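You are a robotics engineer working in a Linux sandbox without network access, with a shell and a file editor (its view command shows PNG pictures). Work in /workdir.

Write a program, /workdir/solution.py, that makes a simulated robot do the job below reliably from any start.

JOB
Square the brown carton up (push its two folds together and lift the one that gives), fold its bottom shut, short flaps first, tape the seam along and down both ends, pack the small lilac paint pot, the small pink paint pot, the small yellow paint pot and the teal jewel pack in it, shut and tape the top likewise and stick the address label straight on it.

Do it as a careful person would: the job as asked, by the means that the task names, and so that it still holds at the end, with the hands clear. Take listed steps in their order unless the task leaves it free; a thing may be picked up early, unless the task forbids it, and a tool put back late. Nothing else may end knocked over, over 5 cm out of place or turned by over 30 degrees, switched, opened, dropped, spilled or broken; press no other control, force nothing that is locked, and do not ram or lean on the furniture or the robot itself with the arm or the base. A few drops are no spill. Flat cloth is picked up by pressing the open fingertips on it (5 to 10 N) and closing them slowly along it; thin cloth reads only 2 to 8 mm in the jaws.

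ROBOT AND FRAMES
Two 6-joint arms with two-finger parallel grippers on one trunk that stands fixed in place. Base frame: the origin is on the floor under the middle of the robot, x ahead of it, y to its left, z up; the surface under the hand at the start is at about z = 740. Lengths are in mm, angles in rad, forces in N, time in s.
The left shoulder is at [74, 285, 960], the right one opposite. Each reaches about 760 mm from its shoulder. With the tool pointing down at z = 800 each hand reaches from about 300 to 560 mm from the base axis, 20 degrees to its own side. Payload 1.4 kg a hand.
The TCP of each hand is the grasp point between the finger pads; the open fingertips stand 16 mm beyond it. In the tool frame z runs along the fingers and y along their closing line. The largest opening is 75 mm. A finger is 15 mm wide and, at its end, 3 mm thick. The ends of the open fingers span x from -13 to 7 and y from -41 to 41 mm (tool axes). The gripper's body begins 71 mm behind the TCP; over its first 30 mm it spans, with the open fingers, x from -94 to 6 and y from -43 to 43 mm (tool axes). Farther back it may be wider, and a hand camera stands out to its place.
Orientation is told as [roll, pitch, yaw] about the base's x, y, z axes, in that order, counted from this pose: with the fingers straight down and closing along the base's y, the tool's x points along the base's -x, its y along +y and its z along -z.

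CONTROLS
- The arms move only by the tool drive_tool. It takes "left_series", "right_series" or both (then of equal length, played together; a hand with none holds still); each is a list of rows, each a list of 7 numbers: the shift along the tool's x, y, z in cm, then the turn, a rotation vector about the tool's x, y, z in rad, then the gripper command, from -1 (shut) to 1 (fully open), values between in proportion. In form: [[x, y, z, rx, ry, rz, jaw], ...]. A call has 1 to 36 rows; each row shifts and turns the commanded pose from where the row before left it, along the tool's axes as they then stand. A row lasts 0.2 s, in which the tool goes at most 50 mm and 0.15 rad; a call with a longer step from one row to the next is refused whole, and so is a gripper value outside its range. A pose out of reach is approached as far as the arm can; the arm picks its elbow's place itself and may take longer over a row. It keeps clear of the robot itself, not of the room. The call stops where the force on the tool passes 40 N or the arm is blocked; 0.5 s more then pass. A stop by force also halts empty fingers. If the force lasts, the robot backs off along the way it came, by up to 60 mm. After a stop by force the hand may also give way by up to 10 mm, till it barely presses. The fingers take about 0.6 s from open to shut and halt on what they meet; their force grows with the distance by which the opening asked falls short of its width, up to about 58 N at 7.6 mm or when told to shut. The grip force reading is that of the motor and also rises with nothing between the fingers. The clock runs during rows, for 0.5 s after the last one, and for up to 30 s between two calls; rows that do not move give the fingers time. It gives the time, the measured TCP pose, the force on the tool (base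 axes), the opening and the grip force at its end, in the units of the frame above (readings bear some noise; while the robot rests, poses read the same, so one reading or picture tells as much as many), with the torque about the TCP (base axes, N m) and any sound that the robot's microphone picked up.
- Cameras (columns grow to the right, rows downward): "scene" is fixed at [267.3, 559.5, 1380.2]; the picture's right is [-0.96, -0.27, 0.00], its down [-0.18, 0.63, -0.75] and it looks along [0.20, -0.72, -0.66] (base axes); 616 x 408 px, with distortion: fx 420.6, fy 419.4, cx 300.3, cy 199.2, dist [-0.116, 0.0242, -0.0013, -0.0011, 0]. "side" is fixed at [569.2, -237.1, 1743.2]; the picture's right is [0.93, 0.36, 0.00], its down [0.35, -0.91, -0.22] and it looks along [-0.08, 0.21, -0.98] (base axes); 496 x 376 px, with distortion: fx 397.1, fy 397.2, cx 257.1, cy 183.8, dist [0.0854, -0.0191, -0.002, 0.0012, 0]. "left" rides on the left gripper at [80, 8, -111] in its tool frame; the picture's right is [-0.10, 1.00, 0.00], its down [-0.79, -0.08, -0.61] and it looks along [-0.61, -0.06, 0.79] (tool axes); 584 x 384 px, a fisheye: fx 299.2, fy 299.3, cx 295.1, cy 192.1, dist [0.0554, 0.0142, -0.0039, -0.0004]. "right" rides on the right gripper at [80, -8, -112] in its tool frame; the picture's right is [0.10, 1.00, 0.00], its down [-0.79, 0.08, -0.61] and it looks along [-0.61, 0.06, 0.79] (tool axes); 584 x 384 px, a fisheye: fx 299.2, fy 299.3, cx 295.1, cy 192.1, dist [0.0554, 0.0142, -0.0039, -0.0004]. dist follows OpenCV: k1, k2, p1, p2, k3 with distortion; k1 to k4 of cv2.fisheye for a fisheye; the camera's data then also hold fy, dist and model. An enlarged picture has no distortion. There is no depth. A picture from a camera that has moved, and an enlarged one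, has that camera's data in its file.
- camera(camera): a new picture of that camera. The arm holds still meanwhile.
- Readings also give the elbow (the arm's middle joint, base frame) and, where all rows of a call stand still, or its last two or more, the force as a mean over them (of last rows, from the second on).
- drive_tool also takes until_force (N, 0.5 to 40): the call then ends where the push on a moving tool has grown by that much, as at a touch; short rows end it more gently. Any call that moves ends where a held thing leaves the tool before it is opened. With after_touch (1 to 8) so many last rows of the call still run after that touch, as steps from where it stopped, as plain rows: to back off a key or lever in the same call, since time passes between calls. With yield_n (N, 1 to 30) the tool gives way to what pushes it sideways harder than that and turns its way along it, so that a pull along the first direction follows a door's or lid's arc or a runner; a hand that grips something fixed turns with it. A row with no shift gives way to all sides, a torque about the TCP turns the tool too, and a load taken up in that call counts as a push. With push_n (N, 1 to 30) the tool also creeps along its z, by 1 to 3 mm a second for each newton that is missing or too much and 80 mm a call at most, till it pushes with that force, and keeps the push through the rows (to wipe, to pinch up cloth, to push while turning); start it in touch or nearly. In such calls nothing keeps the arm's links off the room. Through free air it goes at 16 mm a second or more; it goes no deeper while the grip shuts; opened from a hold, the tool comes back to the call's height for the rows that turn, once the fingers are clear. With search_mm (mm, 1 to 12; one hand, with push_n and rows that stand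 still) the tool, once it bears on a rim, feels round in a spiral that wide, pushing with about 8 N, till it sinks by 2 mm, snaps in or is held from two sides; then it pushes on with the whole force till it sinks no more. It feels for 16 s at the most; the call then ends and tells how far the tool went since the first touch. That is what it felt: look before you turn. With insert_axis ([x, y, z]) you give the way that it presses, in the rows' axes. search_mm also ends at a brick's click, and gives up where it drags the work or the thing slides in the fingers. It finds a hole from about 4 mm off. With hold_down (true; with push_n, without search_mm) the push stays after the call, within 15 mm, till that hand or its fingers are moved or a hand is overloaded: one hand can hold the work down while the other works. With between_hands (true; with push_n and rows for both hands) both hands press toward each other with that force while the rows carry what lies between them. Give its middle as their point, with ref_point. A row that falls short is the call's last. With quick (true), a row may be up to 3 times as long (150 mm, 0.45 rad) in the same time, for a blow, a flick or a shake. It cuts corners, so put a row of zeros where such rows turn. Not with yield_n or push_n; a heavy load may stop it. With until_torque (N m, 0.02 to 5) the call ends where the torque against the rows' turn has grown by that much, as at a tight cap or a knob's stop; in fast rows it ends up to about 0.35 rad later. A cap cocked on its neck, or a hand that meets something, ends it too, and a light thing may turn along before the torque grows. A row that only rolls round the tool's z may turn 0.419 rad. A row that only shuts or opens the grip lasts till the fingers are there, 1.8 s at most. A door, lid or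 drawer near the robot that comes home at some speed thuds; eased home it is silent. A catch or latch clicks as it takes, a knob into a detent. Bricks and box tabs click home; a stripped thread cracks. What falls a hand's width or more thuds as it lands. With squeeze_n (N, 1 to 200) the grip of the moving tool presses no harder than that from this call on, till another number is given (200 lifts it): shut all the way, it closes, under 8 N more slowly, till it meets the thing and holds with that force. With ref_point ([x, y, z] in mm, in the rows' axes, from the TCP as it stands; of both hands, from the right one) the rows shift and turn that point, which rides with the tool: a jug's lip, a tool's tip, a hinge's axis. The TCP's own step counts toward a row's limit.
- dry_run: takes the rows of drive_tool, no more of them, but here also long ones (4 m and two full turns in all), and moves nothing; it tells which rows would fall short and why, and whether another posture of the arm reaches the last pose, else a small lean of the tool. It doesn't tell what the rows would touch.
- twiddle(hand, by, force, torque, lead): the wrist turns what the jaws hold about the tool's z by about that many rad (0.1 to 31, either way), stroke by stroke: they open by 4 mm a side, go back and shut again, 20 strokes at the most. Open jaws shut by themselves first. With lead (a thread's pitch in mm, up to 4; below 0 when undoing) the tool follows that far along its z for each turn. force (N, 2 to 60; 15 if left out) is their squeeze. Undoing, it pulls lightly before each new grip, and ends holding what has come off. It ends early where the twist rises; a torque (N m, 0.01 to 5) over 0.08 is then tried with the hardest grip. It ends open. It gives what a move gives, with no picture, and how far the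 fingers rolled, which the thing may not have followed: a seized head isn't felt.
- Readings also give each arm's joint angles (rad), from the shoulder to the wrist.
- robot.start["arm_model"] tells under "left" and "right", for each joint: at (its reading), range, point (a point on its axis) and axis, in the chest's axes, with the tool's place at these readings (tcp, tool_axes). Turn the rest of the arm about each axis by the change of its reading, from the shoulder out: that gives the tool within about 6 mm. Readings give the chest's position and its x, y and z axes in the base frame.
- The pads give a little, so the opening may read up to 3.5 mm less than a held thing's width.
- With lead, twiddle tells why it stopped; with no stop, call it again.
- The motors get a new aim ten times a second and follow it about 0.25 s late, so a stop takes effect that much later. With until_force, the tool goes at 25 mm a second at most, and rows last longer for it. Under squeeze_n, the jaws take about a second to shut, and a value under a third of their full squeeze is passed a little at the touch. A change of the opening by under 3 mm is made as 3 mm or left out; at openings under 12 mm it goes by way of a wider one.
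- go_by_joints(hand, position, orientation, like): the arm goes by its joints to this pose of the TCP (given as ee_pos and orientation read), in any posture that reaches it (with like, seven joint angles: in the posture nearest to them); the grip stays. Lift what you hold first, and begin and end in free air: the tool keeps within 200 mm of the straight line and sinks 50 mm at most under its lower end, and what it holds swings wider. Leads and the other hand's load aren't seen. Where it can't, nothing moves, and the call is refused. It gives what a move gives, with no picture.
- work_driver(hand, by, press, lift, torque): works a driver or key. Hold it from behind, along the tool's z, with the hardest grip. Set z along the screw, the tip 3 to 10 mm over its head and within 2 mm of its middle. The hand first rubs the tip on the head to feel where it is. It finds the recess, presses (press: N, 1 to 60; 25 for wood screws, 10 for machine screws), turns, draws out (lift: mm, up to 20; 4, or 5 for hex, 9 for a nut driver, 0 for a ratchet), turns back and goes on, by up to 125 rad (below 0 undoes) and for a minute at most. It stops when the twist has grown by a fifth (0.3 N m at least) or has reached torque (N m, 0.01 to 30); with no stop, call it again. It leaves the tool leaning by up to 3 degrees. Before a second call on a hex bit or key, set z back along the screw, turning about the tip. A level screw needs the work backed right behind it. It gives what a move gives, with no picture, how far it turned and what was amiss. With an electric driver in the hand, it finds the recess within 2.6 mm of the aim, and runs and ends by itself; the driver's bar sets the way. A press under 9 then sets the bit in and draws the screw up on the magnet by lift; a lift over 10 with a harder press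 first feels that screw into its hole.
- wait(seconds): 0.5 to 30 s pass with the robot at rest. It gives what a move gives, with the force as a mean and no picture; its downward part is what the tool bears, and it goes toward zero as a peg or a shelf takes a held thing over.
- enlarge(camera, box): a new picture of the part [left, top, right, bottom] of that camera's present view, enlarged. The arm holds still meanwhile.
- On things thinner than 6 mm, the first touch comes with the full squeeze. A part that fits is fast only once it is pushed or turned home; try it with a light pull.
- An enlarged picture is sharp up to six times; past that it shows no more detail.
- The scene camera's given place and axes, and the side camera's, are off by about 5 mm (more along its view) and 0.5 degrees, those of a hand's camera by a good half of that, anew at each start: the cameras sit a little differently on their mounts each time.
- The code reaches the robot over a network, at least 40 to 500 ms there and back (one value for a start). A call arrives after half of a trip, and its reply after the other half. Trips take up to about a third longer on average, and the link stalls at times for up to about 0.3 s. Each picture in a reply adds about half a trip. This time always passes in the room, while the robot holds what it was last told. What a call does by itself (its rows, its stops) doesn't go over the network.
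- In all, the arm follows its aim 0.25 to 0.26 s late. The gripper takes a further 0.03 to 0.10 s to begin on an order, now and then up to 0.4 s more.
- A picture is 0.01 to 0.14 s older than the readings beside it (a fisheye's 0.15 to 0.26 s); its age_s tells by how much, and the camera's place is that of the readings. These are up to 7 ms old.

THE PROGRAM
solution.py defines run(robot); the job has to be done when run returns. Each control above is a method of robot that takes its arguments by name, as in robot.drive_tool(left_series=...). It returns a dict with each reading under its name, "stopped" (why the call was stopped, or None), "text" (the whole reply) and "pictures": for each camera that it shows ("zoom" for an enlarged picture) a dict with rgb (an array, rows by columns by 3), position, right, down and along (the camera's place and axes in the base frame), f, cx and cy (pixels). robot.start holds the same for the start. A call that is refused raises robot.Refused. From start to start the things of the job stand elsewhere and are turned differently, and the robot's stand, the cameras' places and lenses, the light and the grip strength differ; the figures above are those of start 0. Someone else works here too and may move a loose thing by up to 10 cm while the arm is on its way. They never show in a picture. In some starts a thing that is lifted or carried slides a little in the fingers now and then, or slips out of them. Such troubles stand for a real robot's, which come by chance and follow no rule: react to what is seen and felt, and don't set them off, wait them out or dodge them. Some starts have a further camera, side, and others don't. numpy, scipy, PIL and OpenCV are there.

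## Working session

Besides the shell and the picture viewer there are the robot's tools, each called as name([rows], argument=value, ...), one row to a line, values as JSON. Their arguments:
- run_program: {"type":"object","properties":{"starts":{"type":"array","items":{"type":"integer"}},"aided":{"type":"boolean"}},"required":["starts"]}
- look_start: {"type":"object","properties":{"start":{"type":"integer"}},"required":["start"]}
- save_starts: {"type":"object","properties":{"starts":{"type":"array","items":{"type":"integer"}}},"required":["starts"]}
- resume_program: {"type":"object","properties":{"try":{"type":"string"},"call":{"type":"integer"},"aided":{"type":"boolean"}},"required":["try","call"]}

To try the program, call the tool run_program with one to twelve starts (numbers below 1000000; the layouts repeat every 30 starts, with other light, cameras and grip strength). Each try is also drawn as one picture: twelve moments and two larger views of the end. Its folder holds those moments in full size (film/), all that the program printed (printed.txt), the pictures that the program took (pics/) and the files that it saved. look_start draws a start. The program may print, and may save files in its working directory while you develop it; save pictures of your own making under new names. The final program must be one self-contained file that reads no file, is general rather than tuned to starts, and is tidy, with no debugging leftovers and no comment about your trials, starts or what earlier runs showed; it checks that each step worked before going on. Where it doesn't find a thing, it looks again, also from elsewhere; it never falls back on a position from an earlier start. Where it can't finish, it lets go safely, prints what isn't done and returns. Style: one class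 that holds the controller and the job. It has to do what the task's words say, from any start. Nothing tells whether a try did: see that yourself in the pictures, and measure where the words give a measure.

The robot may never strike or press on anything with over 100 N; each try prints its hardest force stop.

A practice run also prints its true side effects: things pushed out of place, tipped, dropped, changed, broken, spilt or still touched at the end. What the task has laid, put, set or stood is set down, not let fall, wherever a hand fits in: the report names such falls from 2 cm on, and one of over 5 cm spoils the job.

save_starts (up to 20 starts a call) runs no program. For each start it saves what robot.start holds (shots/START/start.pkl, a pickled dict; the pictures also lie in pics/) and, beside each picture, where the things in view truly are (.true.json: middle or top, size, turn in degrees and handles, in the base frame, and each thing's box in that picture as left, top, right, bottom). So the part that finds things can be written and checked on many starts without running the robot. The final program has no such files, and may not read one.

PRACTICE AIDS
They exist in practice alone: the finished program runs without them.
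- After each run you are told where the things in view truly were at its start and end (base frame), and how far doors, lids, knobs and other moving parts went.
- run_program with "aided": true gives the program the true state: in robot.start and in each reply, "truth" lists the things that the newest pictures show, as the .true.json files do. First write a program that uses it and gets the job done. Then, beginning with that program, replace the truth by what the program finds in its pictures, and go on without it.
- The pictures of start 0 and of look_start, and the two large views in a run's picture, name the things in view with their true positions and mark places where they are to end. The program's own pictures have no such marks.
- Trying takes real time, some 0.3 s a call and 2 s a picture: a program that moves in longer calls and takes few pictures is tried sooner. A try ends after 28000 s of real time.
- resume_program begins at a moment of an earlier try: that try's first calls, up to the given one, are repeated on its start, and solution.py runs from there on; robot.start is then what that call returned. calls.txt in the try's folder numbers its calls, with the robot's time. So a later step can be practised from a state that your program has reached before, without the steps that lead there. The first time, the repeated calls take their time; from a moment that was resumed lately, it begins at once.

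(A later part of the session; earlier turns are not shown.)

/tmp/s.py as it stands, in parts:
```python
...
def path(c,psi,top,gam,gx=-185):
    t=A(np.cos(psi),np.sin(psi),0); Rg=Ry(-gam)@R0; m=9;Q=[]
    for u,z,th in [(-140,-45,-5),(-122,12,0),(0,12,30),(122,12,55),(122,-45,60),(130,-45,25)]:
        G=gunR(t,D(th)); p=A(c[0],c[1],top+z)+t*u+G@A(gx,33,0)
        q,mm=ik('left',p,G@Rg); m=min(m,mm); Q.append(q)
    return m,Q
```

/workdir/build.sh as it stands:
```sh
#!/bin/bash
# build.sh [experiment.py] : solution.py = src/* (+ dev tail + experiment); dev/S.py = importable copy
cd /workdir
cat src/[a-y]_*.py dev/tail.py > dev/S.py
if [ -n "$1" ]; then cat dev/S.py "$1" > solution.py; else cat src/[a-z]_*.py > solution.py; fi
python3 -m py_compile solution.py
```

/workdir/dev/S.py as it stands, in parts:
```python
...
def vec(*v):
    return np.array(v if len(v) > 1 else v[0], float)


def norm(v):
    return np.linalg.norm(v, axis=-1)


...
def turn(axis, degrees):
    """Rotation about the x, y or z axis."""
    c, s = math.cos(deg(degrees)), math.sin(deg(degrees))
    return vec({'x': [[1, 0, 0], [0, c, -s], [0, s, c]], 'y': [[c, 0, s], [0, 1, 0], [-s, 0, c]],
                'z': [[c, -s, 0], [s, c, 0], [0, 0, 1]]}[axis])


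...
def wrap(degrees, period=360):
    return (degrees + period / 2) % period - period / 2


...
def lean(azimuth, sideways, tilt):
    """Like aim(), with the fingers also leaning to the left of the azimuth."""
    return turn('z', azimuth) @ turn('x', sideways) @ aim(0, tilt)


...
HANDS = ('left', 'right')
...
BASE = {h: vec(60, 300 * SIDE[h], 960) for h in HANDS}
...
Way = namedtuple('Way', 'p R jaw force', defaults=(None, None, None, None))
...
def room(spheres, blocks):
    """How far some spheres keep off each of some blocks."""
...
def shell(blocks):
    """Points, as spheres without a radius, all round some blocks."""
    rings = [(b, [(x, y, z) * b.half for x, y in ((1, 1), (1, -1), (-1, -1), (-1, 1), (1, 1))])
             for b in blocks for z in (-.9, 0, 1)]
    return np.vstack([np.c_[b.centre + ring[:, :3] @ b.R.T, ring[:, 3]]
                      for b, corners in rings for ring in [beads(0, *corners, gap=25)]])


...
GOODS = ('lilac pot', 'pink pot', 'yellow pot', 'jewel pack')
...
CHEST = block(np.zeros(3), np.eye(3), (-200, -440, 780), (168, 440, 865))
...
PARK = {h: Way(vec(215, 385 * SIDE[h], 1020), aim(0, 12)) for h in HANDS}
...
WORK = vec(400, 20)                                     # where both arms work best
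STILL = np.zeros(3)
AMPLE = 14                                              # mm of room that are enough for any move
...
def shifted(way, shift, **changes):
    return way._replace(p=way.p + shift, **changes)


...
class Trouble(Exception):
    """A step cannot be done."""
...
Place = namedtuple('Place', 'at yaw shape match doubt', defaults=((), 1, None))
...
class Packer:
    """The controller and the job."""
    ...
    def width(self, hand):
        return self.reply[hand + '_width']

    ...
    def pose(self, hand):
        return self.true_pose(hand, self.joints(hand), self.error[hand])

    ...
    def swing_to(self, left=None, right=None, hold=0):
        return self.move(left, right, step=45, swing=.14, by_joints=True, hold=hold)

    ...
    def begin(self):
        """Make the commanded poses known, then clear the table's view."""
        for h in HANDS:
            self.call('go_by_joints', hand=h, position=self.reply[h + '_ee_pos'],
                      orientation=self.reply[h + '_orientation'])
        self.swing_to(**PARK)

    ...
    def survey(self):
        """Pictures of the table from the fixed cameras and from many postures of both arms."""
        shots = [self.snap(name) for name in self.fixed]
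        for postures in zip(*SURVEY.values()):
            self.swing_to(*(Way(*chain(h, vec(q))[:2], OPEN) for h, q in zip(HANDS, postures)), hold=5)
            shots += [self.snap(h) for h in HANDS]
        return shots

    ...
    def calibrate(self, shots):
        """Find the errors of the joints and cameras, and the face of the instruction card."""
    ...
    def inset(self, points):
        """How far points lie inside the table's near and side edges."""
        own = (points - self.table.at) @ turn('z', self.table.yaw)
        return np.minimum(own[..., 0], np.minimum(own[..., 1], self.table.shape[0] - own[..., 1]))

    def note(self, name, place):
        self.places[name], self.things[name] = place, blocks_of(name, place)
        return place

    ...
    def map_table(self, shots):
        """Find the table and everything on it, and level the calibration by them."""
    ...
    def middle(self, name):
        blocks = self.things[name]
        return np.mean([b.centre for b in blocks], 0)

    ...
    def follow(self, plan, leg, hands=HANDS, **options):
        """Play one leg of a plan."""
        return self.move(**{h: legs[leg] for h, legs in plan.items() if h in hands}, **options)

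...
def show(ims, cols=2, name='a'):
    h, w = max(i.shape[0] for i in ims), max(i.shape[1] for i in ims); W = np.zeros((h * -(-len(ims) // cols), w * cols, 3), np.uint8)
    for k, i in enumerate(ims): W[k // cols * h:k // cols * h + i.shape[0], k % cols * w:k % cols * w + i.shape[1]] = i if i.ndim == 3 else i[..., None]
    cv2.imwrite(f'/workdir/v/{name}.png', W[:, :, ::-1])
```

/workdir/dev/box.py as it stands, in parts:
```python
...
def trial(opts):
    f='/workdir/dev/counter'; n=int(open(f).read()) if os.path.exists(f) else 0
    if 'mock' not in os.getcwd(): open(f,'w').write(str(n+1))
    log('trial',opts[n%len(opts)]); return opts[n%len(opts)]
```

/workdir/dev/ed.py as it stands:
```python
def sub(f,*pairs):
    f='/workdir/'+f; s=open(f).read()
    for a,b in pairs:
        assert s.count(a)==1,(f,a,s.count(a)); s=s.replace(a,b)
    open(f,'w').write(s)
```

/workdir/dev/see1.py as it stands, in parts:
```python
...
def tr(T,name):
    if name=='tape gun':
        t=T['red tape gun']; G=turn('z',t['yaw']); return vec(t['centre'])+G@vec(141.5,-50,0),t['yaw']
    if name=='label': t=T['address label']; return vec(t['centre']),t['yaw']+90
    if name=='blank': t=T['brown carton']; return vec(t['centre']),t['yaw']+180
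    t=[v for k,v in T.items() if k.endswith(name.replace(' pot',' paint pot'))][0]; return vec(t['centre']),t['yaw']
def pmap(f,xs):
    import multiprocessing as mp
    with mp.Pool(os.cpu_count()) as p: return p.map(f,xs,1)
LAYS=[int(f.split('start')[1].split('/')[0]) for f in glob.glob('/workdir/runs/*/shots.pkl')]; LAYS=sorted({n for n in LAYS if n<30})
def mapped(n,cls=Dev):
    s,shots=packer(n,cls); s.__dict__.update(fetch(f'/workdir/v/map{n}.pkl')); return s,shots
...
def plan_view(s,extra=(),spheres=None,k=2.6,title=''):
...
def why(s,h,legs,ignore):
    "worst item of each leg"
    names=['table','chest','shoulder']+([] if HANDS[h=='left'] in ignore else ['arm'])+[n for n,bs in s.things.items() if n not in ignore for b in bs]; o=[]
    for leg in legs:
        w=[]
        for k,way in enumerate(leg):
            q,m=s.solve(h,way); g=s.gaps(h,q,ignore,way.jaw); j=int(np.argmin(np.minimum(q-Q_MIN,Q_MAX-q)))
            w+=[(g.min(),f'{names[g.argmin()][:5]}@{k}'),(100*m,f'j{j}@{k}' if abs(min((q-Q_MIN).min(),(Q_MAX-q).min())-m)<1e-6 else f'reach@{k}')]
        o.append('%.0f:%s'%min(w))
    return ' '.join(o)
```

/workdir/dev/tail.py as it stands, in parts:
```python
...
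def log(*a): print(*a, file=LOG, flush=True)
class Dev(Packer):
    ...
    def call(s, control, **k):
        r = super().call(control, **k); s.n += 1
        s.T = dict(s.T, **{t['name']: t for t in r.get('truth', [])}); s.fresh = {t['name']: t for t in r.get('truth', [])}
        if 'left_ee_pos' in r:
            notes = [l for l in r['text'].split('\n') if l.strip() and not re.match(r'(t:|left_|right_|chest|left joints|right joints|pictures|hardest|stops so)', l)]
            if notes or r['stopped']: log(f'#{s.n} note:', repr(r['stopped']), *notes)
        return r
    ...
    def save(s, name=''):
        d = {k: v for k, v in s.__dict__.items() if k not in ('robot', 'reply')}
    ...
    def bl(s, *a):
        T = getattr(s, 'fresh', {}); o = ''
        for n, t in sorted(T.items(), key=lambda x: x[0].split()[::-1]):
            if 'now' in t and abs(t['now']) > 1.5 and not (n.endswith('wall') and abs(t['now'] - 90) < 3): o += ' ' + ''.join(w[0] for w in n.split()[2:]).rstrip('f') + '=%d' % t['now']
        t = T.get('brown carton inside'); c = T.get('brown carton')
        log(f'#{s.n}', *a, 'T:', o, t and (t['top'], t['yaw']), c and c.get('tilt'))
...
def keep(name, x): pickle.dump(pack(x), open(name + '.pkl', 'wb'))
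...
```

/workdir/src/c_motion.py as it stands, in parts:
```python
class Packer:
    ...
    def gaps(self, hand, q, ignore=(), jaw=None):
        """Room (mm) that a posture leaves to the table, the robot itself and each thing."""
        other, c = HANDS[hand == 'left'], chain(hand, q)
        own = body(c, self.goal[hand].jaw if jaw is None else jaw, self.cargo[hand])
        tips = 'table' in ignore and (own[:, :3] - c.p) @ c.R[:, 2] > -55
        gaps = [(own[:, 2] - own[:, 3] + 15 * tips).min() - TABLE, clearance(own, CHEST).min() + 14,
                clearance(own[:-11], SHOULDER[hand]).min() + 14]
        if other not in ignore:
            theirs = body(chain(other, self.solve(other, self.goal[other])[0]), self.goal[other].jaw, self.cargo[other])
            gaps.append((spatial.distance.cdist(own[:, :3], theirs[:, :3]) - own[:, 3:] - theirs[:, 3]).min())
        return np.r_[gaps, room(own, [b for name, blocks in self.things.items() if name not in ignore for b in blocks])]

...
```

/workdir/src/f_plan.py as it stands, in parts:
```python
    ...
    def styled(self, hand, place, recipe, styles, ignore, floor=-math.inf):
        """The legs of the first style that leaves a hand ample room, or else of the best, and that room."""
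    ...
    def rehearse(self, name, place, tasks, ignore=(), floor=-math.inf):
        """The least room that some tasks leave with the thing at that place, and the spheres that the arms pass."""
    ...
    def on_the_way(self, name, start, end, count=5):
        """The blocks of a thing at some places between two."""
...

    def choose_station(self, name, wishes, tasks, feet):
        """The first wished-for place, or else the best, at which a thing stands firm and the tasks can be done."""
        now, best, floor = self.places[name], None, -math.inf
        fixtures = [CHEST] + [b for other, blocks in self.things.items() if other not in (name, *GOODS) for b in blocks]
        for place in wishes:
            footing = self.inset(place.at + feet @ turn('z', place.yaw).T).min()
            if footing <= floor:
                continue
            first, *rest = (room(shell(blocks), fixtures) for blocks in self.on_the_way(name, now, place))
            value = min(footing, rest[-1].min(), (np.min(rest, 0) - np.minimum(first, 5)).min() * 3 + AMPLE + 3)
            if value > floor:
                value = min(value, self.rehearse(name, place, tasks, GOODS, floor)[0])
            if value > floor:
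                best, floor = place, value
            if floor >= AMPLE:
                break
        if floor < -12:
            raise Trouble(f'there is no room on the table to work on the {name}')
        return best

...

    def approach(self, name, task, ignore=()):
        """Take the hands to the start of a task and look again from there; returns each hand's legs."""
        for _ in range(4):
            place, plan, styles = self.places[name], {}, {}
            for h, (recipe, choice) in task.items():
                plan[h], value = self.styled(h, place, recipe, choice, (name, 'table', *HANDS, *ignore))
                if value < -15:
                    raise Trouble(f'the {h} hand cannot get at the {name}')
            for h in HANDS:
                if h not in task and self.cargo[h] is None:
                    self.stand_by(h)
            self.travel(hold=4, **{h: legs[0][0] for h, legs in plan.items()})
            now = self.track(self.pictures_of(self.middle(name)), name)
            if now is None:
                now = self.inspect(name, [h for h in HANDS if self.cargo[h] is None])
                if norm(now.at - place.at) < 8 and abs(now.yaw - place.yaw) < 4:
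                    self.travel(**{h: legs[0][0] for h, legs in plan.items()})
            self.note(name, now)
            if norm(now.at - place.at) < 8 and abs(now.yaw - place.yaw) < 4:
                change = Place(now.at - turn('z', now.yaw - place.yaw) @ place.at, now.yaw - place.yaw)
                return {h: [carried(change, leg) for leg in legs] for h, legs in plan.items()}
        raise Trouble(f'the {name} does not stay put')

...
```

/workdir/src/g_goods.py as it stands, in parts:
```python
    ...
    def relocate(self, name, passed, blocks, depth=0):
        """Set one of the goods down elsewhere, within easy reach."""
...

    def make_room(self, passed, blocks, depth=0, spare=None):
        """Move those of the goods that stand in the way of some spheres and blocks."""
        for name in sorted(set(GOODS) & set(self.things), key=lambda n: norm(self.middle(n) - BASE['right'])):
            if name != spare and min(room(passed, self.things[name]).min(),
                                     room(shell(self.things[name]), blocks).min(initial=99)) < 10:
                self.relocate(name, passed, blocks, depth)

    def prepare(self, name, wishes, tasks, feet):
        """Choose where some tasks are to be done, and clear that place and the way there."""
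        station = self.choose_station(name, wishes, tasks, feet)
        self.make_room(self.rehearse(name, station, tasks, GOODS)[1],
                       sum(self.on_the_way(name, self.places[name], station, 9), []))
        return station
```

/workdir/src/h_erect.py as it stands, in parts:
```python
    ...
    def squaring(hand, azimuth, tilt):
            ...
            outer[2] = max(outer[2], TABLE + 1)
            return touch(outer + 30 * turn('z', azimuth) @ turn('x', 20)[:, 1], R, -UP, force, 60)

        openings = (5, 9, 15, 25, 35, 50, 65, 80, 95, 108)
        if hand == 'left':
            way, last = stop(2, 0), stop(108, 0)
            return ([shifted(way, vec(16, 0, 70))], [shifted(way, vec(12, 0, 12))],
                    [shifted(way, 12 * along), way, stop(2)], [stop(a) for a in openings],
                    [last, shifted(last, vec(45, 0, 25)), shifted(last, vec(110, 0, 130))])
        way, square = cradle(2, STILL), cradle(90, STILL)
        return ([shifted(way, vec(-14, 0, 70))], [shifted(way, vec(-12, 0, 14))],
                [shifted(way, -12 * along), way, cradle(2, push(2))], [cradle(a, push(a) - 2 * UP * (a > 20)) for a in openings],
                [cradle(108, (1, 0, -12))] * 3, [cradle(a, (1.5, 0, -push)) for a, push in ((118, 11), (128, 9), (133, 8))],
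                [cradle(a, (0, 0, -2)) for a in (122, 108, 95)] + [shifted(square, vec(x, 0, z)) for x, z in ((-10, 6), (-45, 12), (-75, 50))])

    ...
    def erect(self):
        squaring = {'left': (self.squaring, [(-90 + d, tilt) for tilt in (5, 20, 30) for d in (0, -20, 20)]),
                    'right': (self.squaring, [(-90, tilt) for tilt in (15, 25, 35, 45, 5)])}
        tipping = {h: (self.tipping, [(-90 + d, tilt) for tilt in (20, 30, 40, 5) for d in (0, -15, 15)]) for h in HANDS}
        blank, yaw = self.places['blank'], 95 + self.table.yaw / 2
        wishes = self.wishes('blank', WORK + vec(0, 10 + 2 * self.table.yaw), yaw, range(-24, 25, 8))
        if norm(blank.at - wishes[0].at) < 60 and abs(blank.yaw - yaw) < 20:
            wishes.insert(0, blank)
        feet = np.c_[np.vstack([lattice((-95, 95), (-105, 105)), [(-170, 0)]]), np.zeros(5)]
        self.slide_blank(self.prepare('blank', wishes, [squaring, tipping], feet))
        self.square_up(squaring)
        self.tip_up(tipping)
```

```bash
cd /workdir; export OMP_NUM_THREADS=1 OPENBLAS_NUM_THREADS=1; cat > /tmp/e.py <<'E'
import sys,re; sys.path.insert(0,'/workdir/dev')
from ed import sub
s=open('/workdir/src/f_plan.py').read()
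a=s.index('    def choose_station'); b=s.index('    def approach')
s=s[:a]+'''    def in_the_way(self, passed, blocks):
        """Those of the goods that stand in the way of some spheres and blocks, the nearest first."""
        names = [name for name in GOODS if name in self.things and
                 min(room(passed, self.things[name]).min(), room(shell(self.things[name]), blocks).min(initial=99)) < 10]
        return sorted(names, key=lambda name: norm(self.middle(name) - BASE['right']))

    def choose_station(self, name, ideal, swings, tasks, feet, reach=150):
        """A place near the ideal one at which a thing stands firm and the tasks can be done, and the room left."""
        now = self.places[name]
        fixtures = [CHEST] + [b for other, blocks in self.things.items() if other not in (name, *GOODS) for b in blocks]
        steps = np.arange(-reach, reach + 1, 25)
        wishes = [(math.hypot(x, y, 3 * swing), now._replace(at=ideal.at + vec(x, y, 0), yaw=ideal.yaw + swing))
                  for x, y, swing in itertools.product(steps, steps, swings) if math.hypot(x, y) <= reach]
        wishes.append((math.hypot(norm(now.at - ideal.at), 3 * (now.yaw - ideal.yaw)) - 70, now))
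        best, least = None, 600
        for cost, place in sorted(wishes, key=lambda wish: wish[0]):
            floor = AMPLE - (least - cost) / 15
            value = min(AMPLE, self.inset(place.at + feet @ turn('z', place.yaw).T).min())
            if value > floor:
                way = self.on_the_way(name, now, place)
                first, *rest = (room(shell(blocks), fixtures) for blocks in way)
                value = min(value, rest[-1].min() + 5, (np.min(rest, 0) - np.minimum(first, 5)).min() * 3 + AMPLE + 6)
            if value > floor:
                left, passed = self.rehearse(name, place, tasks, GOODS, floor)
                value = min(value, left)
            if value > floor:
                cost += 15 * (AMPLE - value) + 50 * len(self.in_the_way(passed, sum(way, [])))
                if cost < least:
                    best, least = (place, value), cost
        if best is None:
            raise Trouble(f'there is no room on the table to work on the {name}')
        return best

'''+s[b:]
open('/workdir/src/f_plan.py','w').write(s)
s=open('/workdir/src/g_goods.py').read()
a=s.index('    def make_room')
s=s[:a]+'''    def make_room(self, passed, blocks, depth=0, spare=None):
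        for name in self.in_the_way(passed, blocks):
            if name != spare:
                self.relocate(name, passed, blocks, depth)

    def prepare(self, name, ideal, swings, tasks, feet):
        """Choose where some tasks are to be done, and clear that place and the way there."""
        station = self.choose_station(name, ideal, swings, tasks, feet)[0]
        self.make_room(self.rehearse(name, station, tasks, GOODS)[1],
                       sum(self.on_the_way(name, self.places[name], station, 9), []))
        return station

'''
open('/workdir/src/g_goods.py','w').write(s)
sub('src/c_motion.py',('15 * tips','28 * tips'))
sub('src/h_erect.py',('''        blank, yaw = self.places['blank'], 95 + self.table.yaw / 2
        wishes = self.wishes('blank', WORK + vec(0, 10 + 2 * self.table.yaw), yaw, range(-24, 25, 8))
        if norm(blank.at - wishes[0].at) < 60 and abs(blank.yaw - yaw) < 20:
            wishes.insert(0, blank)
''','''        ideal = Place(vec(*WORK, 0) + vec(0, 10 + 2 * self.table.yaw, 0), 95 + self.table.yaw / 2)
'''),("self.prepare('blank', wishes, [squaring, tipping], feet)","self.prepare('blank', ideal, range(-24, 25, 8), [squaring, tipping], feet)"),
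("[last, shifted(last, vec(45, 0, 25)), shifted(last, vec(110, 0, 130))]","[last, shifted(last, vec(25, 0, 25)), Way(vec(190, 0, 900), lean(azimuth, -25, tilt), 0, STILL)]"))
E
python3 /tmp/e.py; ./build.sh x/cal.py; cd v; cat > ../dev/t.py <<'E'
from see1 import *
class Stop(Exception): pass
class Q(Dev):
    def prepare(s,name,ideal,swings,tasks,feet):
        t=time.process_time(); st,val=s.choose_station(name,ideal,swings,tasks,feet); now=s.places[name]
        _,passed=s.rehearse(name,st,tasks,GOODS); blocks=sum(s.on_the_way(name,now,st,9),[])
        inway=[n[:4] for n in s.in_the_way(passed,blocks)]; ig=(name,'table',*HANDS,*GOODS)
        per=[min(why(s,h,s.styled(h,st,*task[h],ig)[0],ig).split(),key=lambda w:int(w.split(':')[0])) for task in tasks for h in task]
        raise Stop(f'from {now.at[:2].round()} {now.yaw:.0f} to {st.at[:2].round()} {st.yaw:.0f} ease {val:.0f} {per} way {inway} cpu {time.process_time()-t:.1f}',plan_view(s,blocks[-1:],passed,3.3,s.lay))
def job(n):
    s,_=mapped(n,Q); s.lay=n
    try: s.erect()
    except Stop as e: return f'{n} {e.args[0]}',e.args[1]
    except Exception as e: return f'{n} '+traceback.format_exc()[-300:],plan_view(s,k=3.3)
r=pmap(job,LAYS); print('\n'.join(x[0] for x in r)); show([x[1] for x in r],4)
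E
time python3 ../dev/t.py
```

```text
0 8, in <lambda>
    per=[min(why(s,h,s.styled(h,st,*task[h],ig)[0],ig).split(),key=lambda w:int(w.split(':')[0])) for task in tasks for h in task]
                                                                            ~~~^^^^^^^^^^^^^^^^^
ValueError: invalid literal for int() with base 10: '@0'

1 8, in <lambda>
    per=[min(why(s,h,s.styled(h,st,*task[h],ig)[0],ig).split(),key=lambda w:int(w.split(':')[0])) for task in tasks for h in task]
                                                                            ~~~^^^^^^^^^^^^^^^^^
ValueError: invalid literal for int() with base 10: '@0'

2 8, in <lambda>
    per=[min(why(s,h,s.styled(h,st,*task[h],ig)[0],ig).split(),key=lambda w:int(w.split(':')[0])) for task in tasks for h in task]
                                                                            ~~~^^^^^^^^^^^^^^^^^
ValueError: invalid literal for int() with base 10: '@0'

3 8, in <lambda>
    per=[min(why(s,h,s.styled(h,st,*task[h],ig)[0],ig).split(),key=lambda w:int(w.split(':')[0])) for task in tasks for h in task]
                                                                            ~~~^^^^^^^^^^^^^^^^^
ValueError: invalid literal for int() with base 10: '@0'

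4 8, in <lambda>
    per=[min(why(s,h,s.styled(h,st,*task[h],ig)[0],ig).split(),key=lambda w:int(w.split(':')[0])) for task in tasks for h in task]
                                                                            ~~~^^^^^^^^^^^^^^^^^
ValueError: invalid literal for int() with base 10: '@0'

5 8, in <lambda>
    per=[min(why(s,h,s.styled(h,st,*task[h],ig)[0],ig).split(),key=lambda w:int(w.split(':')[0])) for task in tasks for h in task]
                                                                            ~~~^^^^^^^^^^^^^^^^^
ValueError: invalid literal for int() with base 10: '@0'

6 8, in <lambda>
    per=[min(why(s,h,s.styled(h,st,*task[h],ig)[0],ig).split(),key=lambda w:int(w.split(':')[0])) for task in tasks for h in task]
                                                                            ~~~^^^^^^^^^^^^^^^^^
ValueError: invalid literal for int() with base 10: '@0'

7 8, in <lambda>
    per=[min(why(s,h,s.styled(h,st,*task[h],ig)[0],ig).split(),key=lambda w:int(w.split(':')[0])) for task in tasks for h in task]
                                                                            ~~~^^^^^^^^^^^^^^^^^
ValueError: invalid literal for int() with base 10: '@0'

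8 8, in <lambda>
    per=[min(why(s,h,s.styled(h,st,*task[h],ig)[0],ig).split(),key=lambda w:int(w.split(':')[0])) for task in tasks for h in task]
                                                                            ~~~^^^^^^^^^^^^^^^^^
ValueError: invalid literal for int() with base 10: '@1'

9 8, in <lambda>
    per=[min(why(s,h,s.styled(h,st,*task[h],ig)[0],ig).split(),key=lambda w:int(w.split(':')[0])) for task in tasks for h in task]
                                                                            ~~~^^^^^^^^^^^^^^^^^
ValueError: invalid literal for int() with base 10: '@0'

10 8, in <lambda>
    per=[min(why(s,h,s.styled(h,st,*task[h],ig)[0],ig).split(),key=lambda w:int(w.split(':')[0])) for task in tasks for h in task]
                                                                            ~~~^^^^^^^^^^^^^^^^^
ValueError: invalid literal for int() with base 10: '@0'

11 8, in <lambda>
    per=[min(why(s,h,s.styled(h,st,*task[h],ig)[0],ig).split(),key=lambda w:int(w.split(':')[0])) for task in tasks for h in task]
                                                                            ~~~^^^^^^^^^^^^^^^^^
ValueError: invalid literal for int() with base 10: '@0'

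12 8, in <lambda>
    per=[min(why(s,h,s.styled(h,st,*task[h],ig)[0],ig).split(),key=lambda w:int(w.split(':')[0])) for task in tasks for h in task]
                                                                            ~~~^^^^^^^^^^^^^^^^^
ValueError: invalid literal for int() with base 10: '@0'

13 8, in <lambda>
    per=[min(why(s,h,s.styled(h,st,*task[h],ig)[0],ig).split(),key=lambda w:int(w.split(':')[0])) for task in tasks for h in task]
                                                                            ~~~^^^^^^^^^^^^^^^^^
ValueError: invalid literal for int() with base 10: '@0'

15 from [285. 412.] 138 to [450. 244.] 109 ease 14 ['14:table@9', '23:reach@2', '43:table@0', '34:reach@2'] way ['yell', 'lila', 'jewe'] cpu 2.0
24 8, in <lambda>
    per=[min(why(s,h,s.styled(h,st,*task[h],ig)[0],ig).split(),key=lambda w:int(w.split(':')[0])) for task in tasks for h in task]
                                                                            ~~~^^^^^^^^^^^^^^^^^
ValueError: invalid literal for int() with base 10: '@0'

real	0m47.733s
user	1m32.432s
sys	0m0.204s
```

View /workdir/v/a.png

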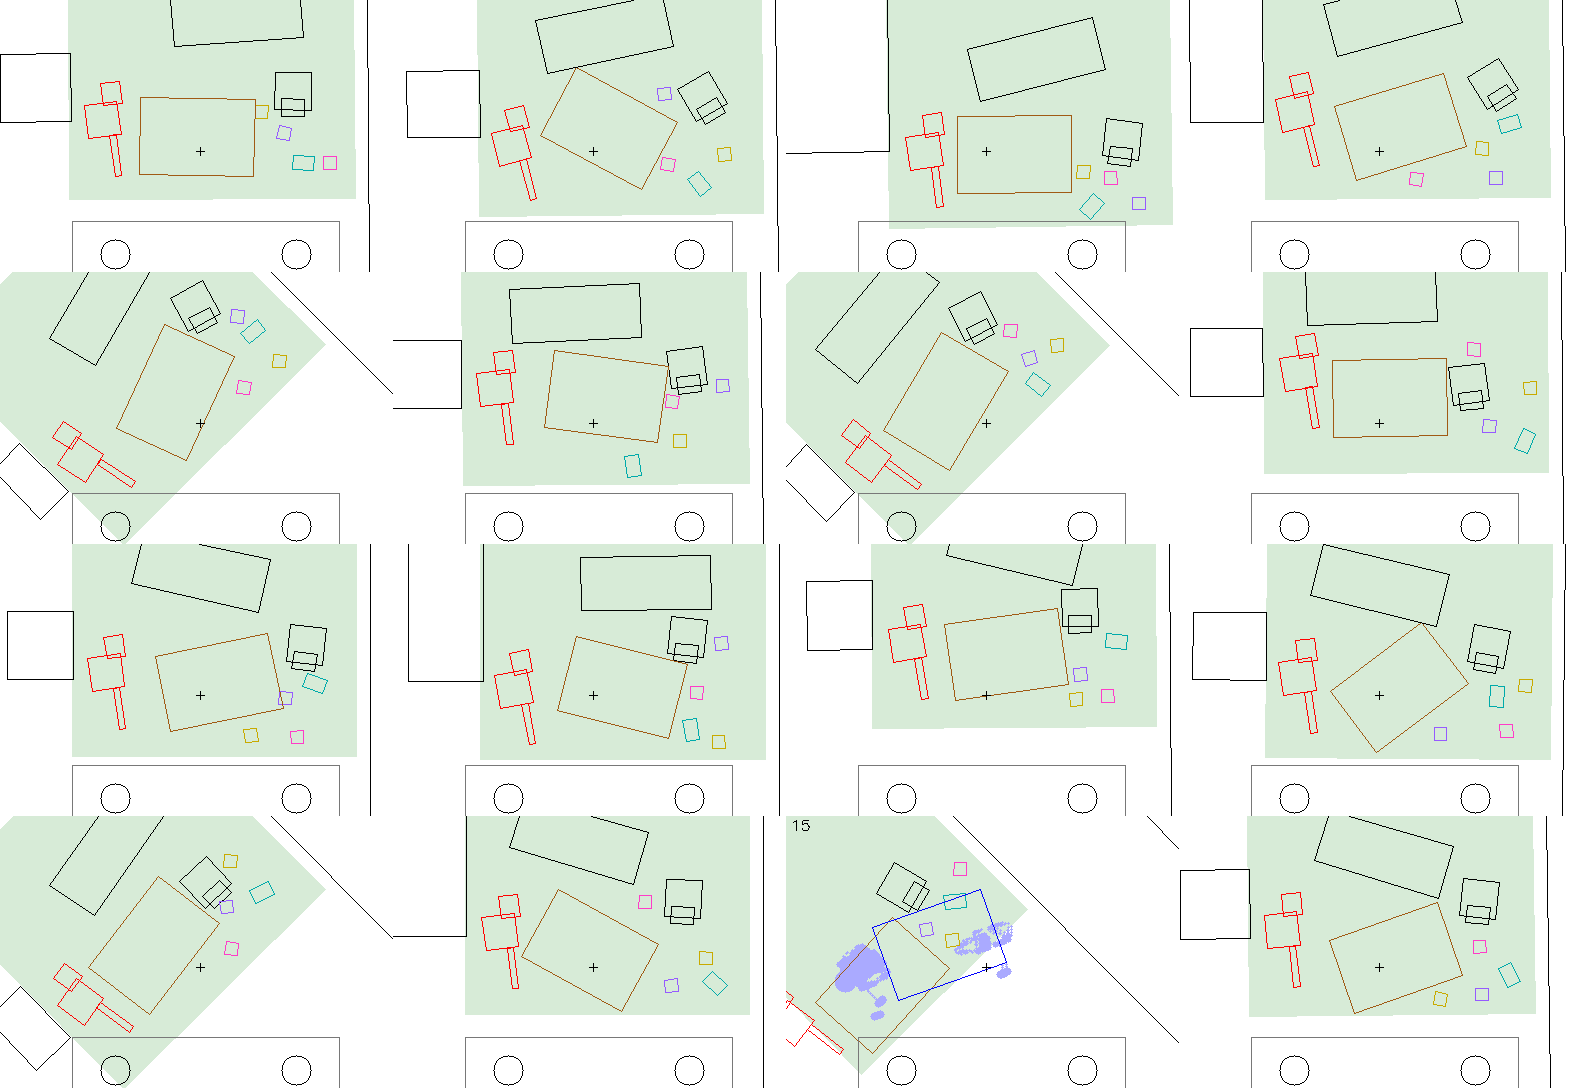

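```bash
cd /workdir; export OMP_NUM_THREADS=1 OPENBLAS_NUM_THREADS=1; sed -i "s/names\[g.argmin()\]\[:5\]/names[g.argmin()][:4]/" dev/see1.py; cd v; time python3 ../dev/t.py
```

```text
0 from [449. 103.] 89 to [400.  30.] 103 ease 14 ['14:tabl@9', '19:labe@0', '27:ches@0', '48:tabl@1'] way ['lila', 'yell'] cpu 6.2
1 from [510.  34.] 62 to [400. -19.] 87 ease 13 ['13:tabl@9', '27:tabl@1', '16:tape@0', '51:tabl@1'] way ['pink'] cpu 8.9
2 from [390.   1.] 90 to [425. -68.] 111 ease 8 ['9:tabl@9', '10:labe@0', '18:tape@0', '46:j3@2'] way ['yell'] cpu 9.9
3 from [461.  22.] 107 to [425.   6.] 119 ease 13 ['13:j2@1', '18:tabl@1', '15:tape@0', '43:tabl@1'] way ['pink'] cpu 11.2
4 from [434. 133.] 155 to [400. 120.] 118 ease 9 ['9:tabl@9', '24:tabl@0', '18:tape@0', '49:j3@2'] way ['pink'] cpu 3.8
5 from [499.  51.] 82 to [425.  31.] 95 ease 14 ['14:tabl@9', '17:tabl@0', '34:tape@0', '42:tabl@1'] way ['yell', 'pink'] cpu 6.6
6 from [409. 191.] 149 to [375. 120.] 110 ease 7 ['11:tape@1', '22:tabl@0', '7:tape@0', '49:tabl@1'] way ['jewe'] cpu 2.9
7 from [484.  59.] 91 to [375.  56.] 95 ease 14 ['14:tape@9', '21:tabl@0', '28:ches@0', '46:tabl@1'] way [] cpu 0.9
8 from [428.  30.] 102 to [428.  30.] 102 ease 5 ['7:tape@1', '5:labe@0', '27:tape@1', '46:tabl@1'] way ['lila'] cpu 10.1
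9 from [445.  -6.] 76 to [400. -45.] 87 ease 14 ['14:tabl@9', '24:tabl@1', '31:tape@0', '48:tabl@1'] way ['jewe', 'pink'] cpu 8.3
10 from [524.  26.] 98 to [450.  56.] 119 ease 8 ['8:tabl@9', '14:labe@0', '25:j2@0', '40:reach@2'] way [] cpu 3.6
11 from [381.  13.] 127 to [350. -21.] 103 ease 9 ['9:tabl@9', '31:labe@0', '16:ches@0', '47:ches@0'] way ['lila'] cpu 8.8
12 from [414. 218.] 142 to [325. 144.] 93 ease -7 ['3:tape@9', '25:tabl@0', '-4:tape@1', '23:ches@1'] way ['pink'] cpu 4.1
13 from [493.  95.] 61 to [400.   5.] 95 ease 14 ['15:tabl@9', '18:tabl@0', '40:tape@0', '43:tabl@1'] way ['lila'] cpu 2.3
15 from [285. 412.] 138 to [450. 244.] 109 ease 14 ['14:tabl@9', '23:reach@2', '43:tabl@0', '34:reach@2'] way ['yell', 'lila', 'jewe'] cpu 2.1
24 from [407.  35.] 109 to [407.  35.] 109 ease 14 ['14:tape@1', '21:tabl@0', '20:ches@0', '46:tabl@1'] way [] cpu 0.2
real	0m46.220s
user	1m30.100s
sys	0m0.133s
```

```bash
cd /workdir; cat >> dev/tail.py <<'E'
def truth_of(T, name):
    try:
        if name == 'tape gun':
            t = T['red tape gun']; return vec(t['centre']) + turn('z', t['yaw']) @ vec(141.5, -50, 0), t['yaw']
        if name == 'label': t = T['address label']; return vec(t['centre']), t['yaw'] + 90
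        if name == 'blank': t = T['brown carton']; return vec(t['centre']), t['yaw'] + 180
        if name == 'carton': t = T['brown carton inside']; return vec(t['top']), t['yaw']
        t = [v for k, v in T.items() if k.endswith(name.replace(' pot', ' paint pot'))][0]; return vec(t['centre']), t['yaw']
    except Exception: return None
def brief(a):
    if isinstance(a, Place): return '(%.0f %.0f %.0f°)' % (*a.at[:2], a.yaw)
    if isinstance(a, (float, np.floating)): return '%.0f' % a
    return str(a) if isinstance(a, (str, int)) else None
def traced(name):
    f = getattr(Packer, name)
    def g(s, *a, **k):
        s.depth = getattr(s, 'depth', 0) + 1; log(f'#{s.n} t{s.reply["t"]:.0f}', '>' * s.depth, name, *filter(None, map(brief, a)))
        try: r = f(s, *a, **k)
        finally: s.depth -= 1
        if name == 'choose_station': log('    station', brief(r[0]), round(r[1]))
        return r
    setattr(Dev, name, g)
def _note(s, name, p):
    if p.doubt is not None:
        t = truth_of(getattr(s, 'fresh', {}), name)
        log(f'#{s.n}   saw', name, brief(p), vec(p.shape).round() if len(p.shape) else '', 'm%.2f' % p.match, *(('err', (p.at - t[0])[:2], '%.1f°' % wrap(p.yaw - t[1], 180) * ('pot' not in name)) if t else ()))
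        if name in ('blank', 'carton'): s.bl()
    return Packer.note(s, name, p)
Dev.note = _note
def _follow(s, plan, leg, hands=HANDS, **k):
    st = Packer.follow(s, plan, leg, hands, **k)
    if s.verbose is not None: log(f'#{s.n}   leg', leg, *[f'{h[0]} err {(s.pose(h)[0] - s.goal[h].p).round()} F {vec(s.reply[h + "_ft_force"]).round()} w{s.width(h):.0f}' for h in plan if h in hands], st or '')
    if getattr(s, 'spy', None): s.spy()
    return st
Dev.follow = _follow
for _n in ('choose_station relocate take convey seek inspect slide_blank square_up tip_up bring fold_shorts fold_longs fetch_gun regrip_gun lay_gun tape tape_seam flip pack put_in stick_label peel return_gun close').split():
    if hasattr(Packer, _n): traced(_n)
def attempt(s, *steps):
    for step in steps:
        name, *a = step if isinstance(step, tuple) else (step,)
        try: getattr(s, name)(*a); s.depth = 0; s.save(name)
        except Exception as e:
            log(traceback.format_exc()[-900:]); print('FAILED', name, repr(e)); return False
    return True
def started(robot):
    s = Dev(robot); s.begin(); shots = s.survey(); s.swing_to(**PARK); keep('shots', (shots, s.mount, s.T, s.fixed))
    s.calibrate(shots); s.map_table(shots); s.save('mapped'); return s
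E
cat > x/e1.py <<'E'
def run(robot):
    s=started(robot); s.spy=lambda: (s.call('camera',camera='scene'), s.bl())
    attempt(s,'erect')
E
./build.sh x/e1.py; grep -n "def save" -A3 dev/tail.py | head
```

```text
26:    def save(s, name=''):
27-        d = {k: v for k, v in s.__dict__.items() if k not in ('robot', 'reply')}
28-        pickle.dump(pack(d), open(f'st_{s.n}.pkl', 'wb')); log('== saved', name, 'at call', s.n, 't', s.reply['t']); print('saved', name, s.n)
29-    def restore(s, run, n): s.__dict__.update(unpack(pickle.load(open(f'/workdir/runs/{run}/st_{n}.pkl', 'rb'))))
```

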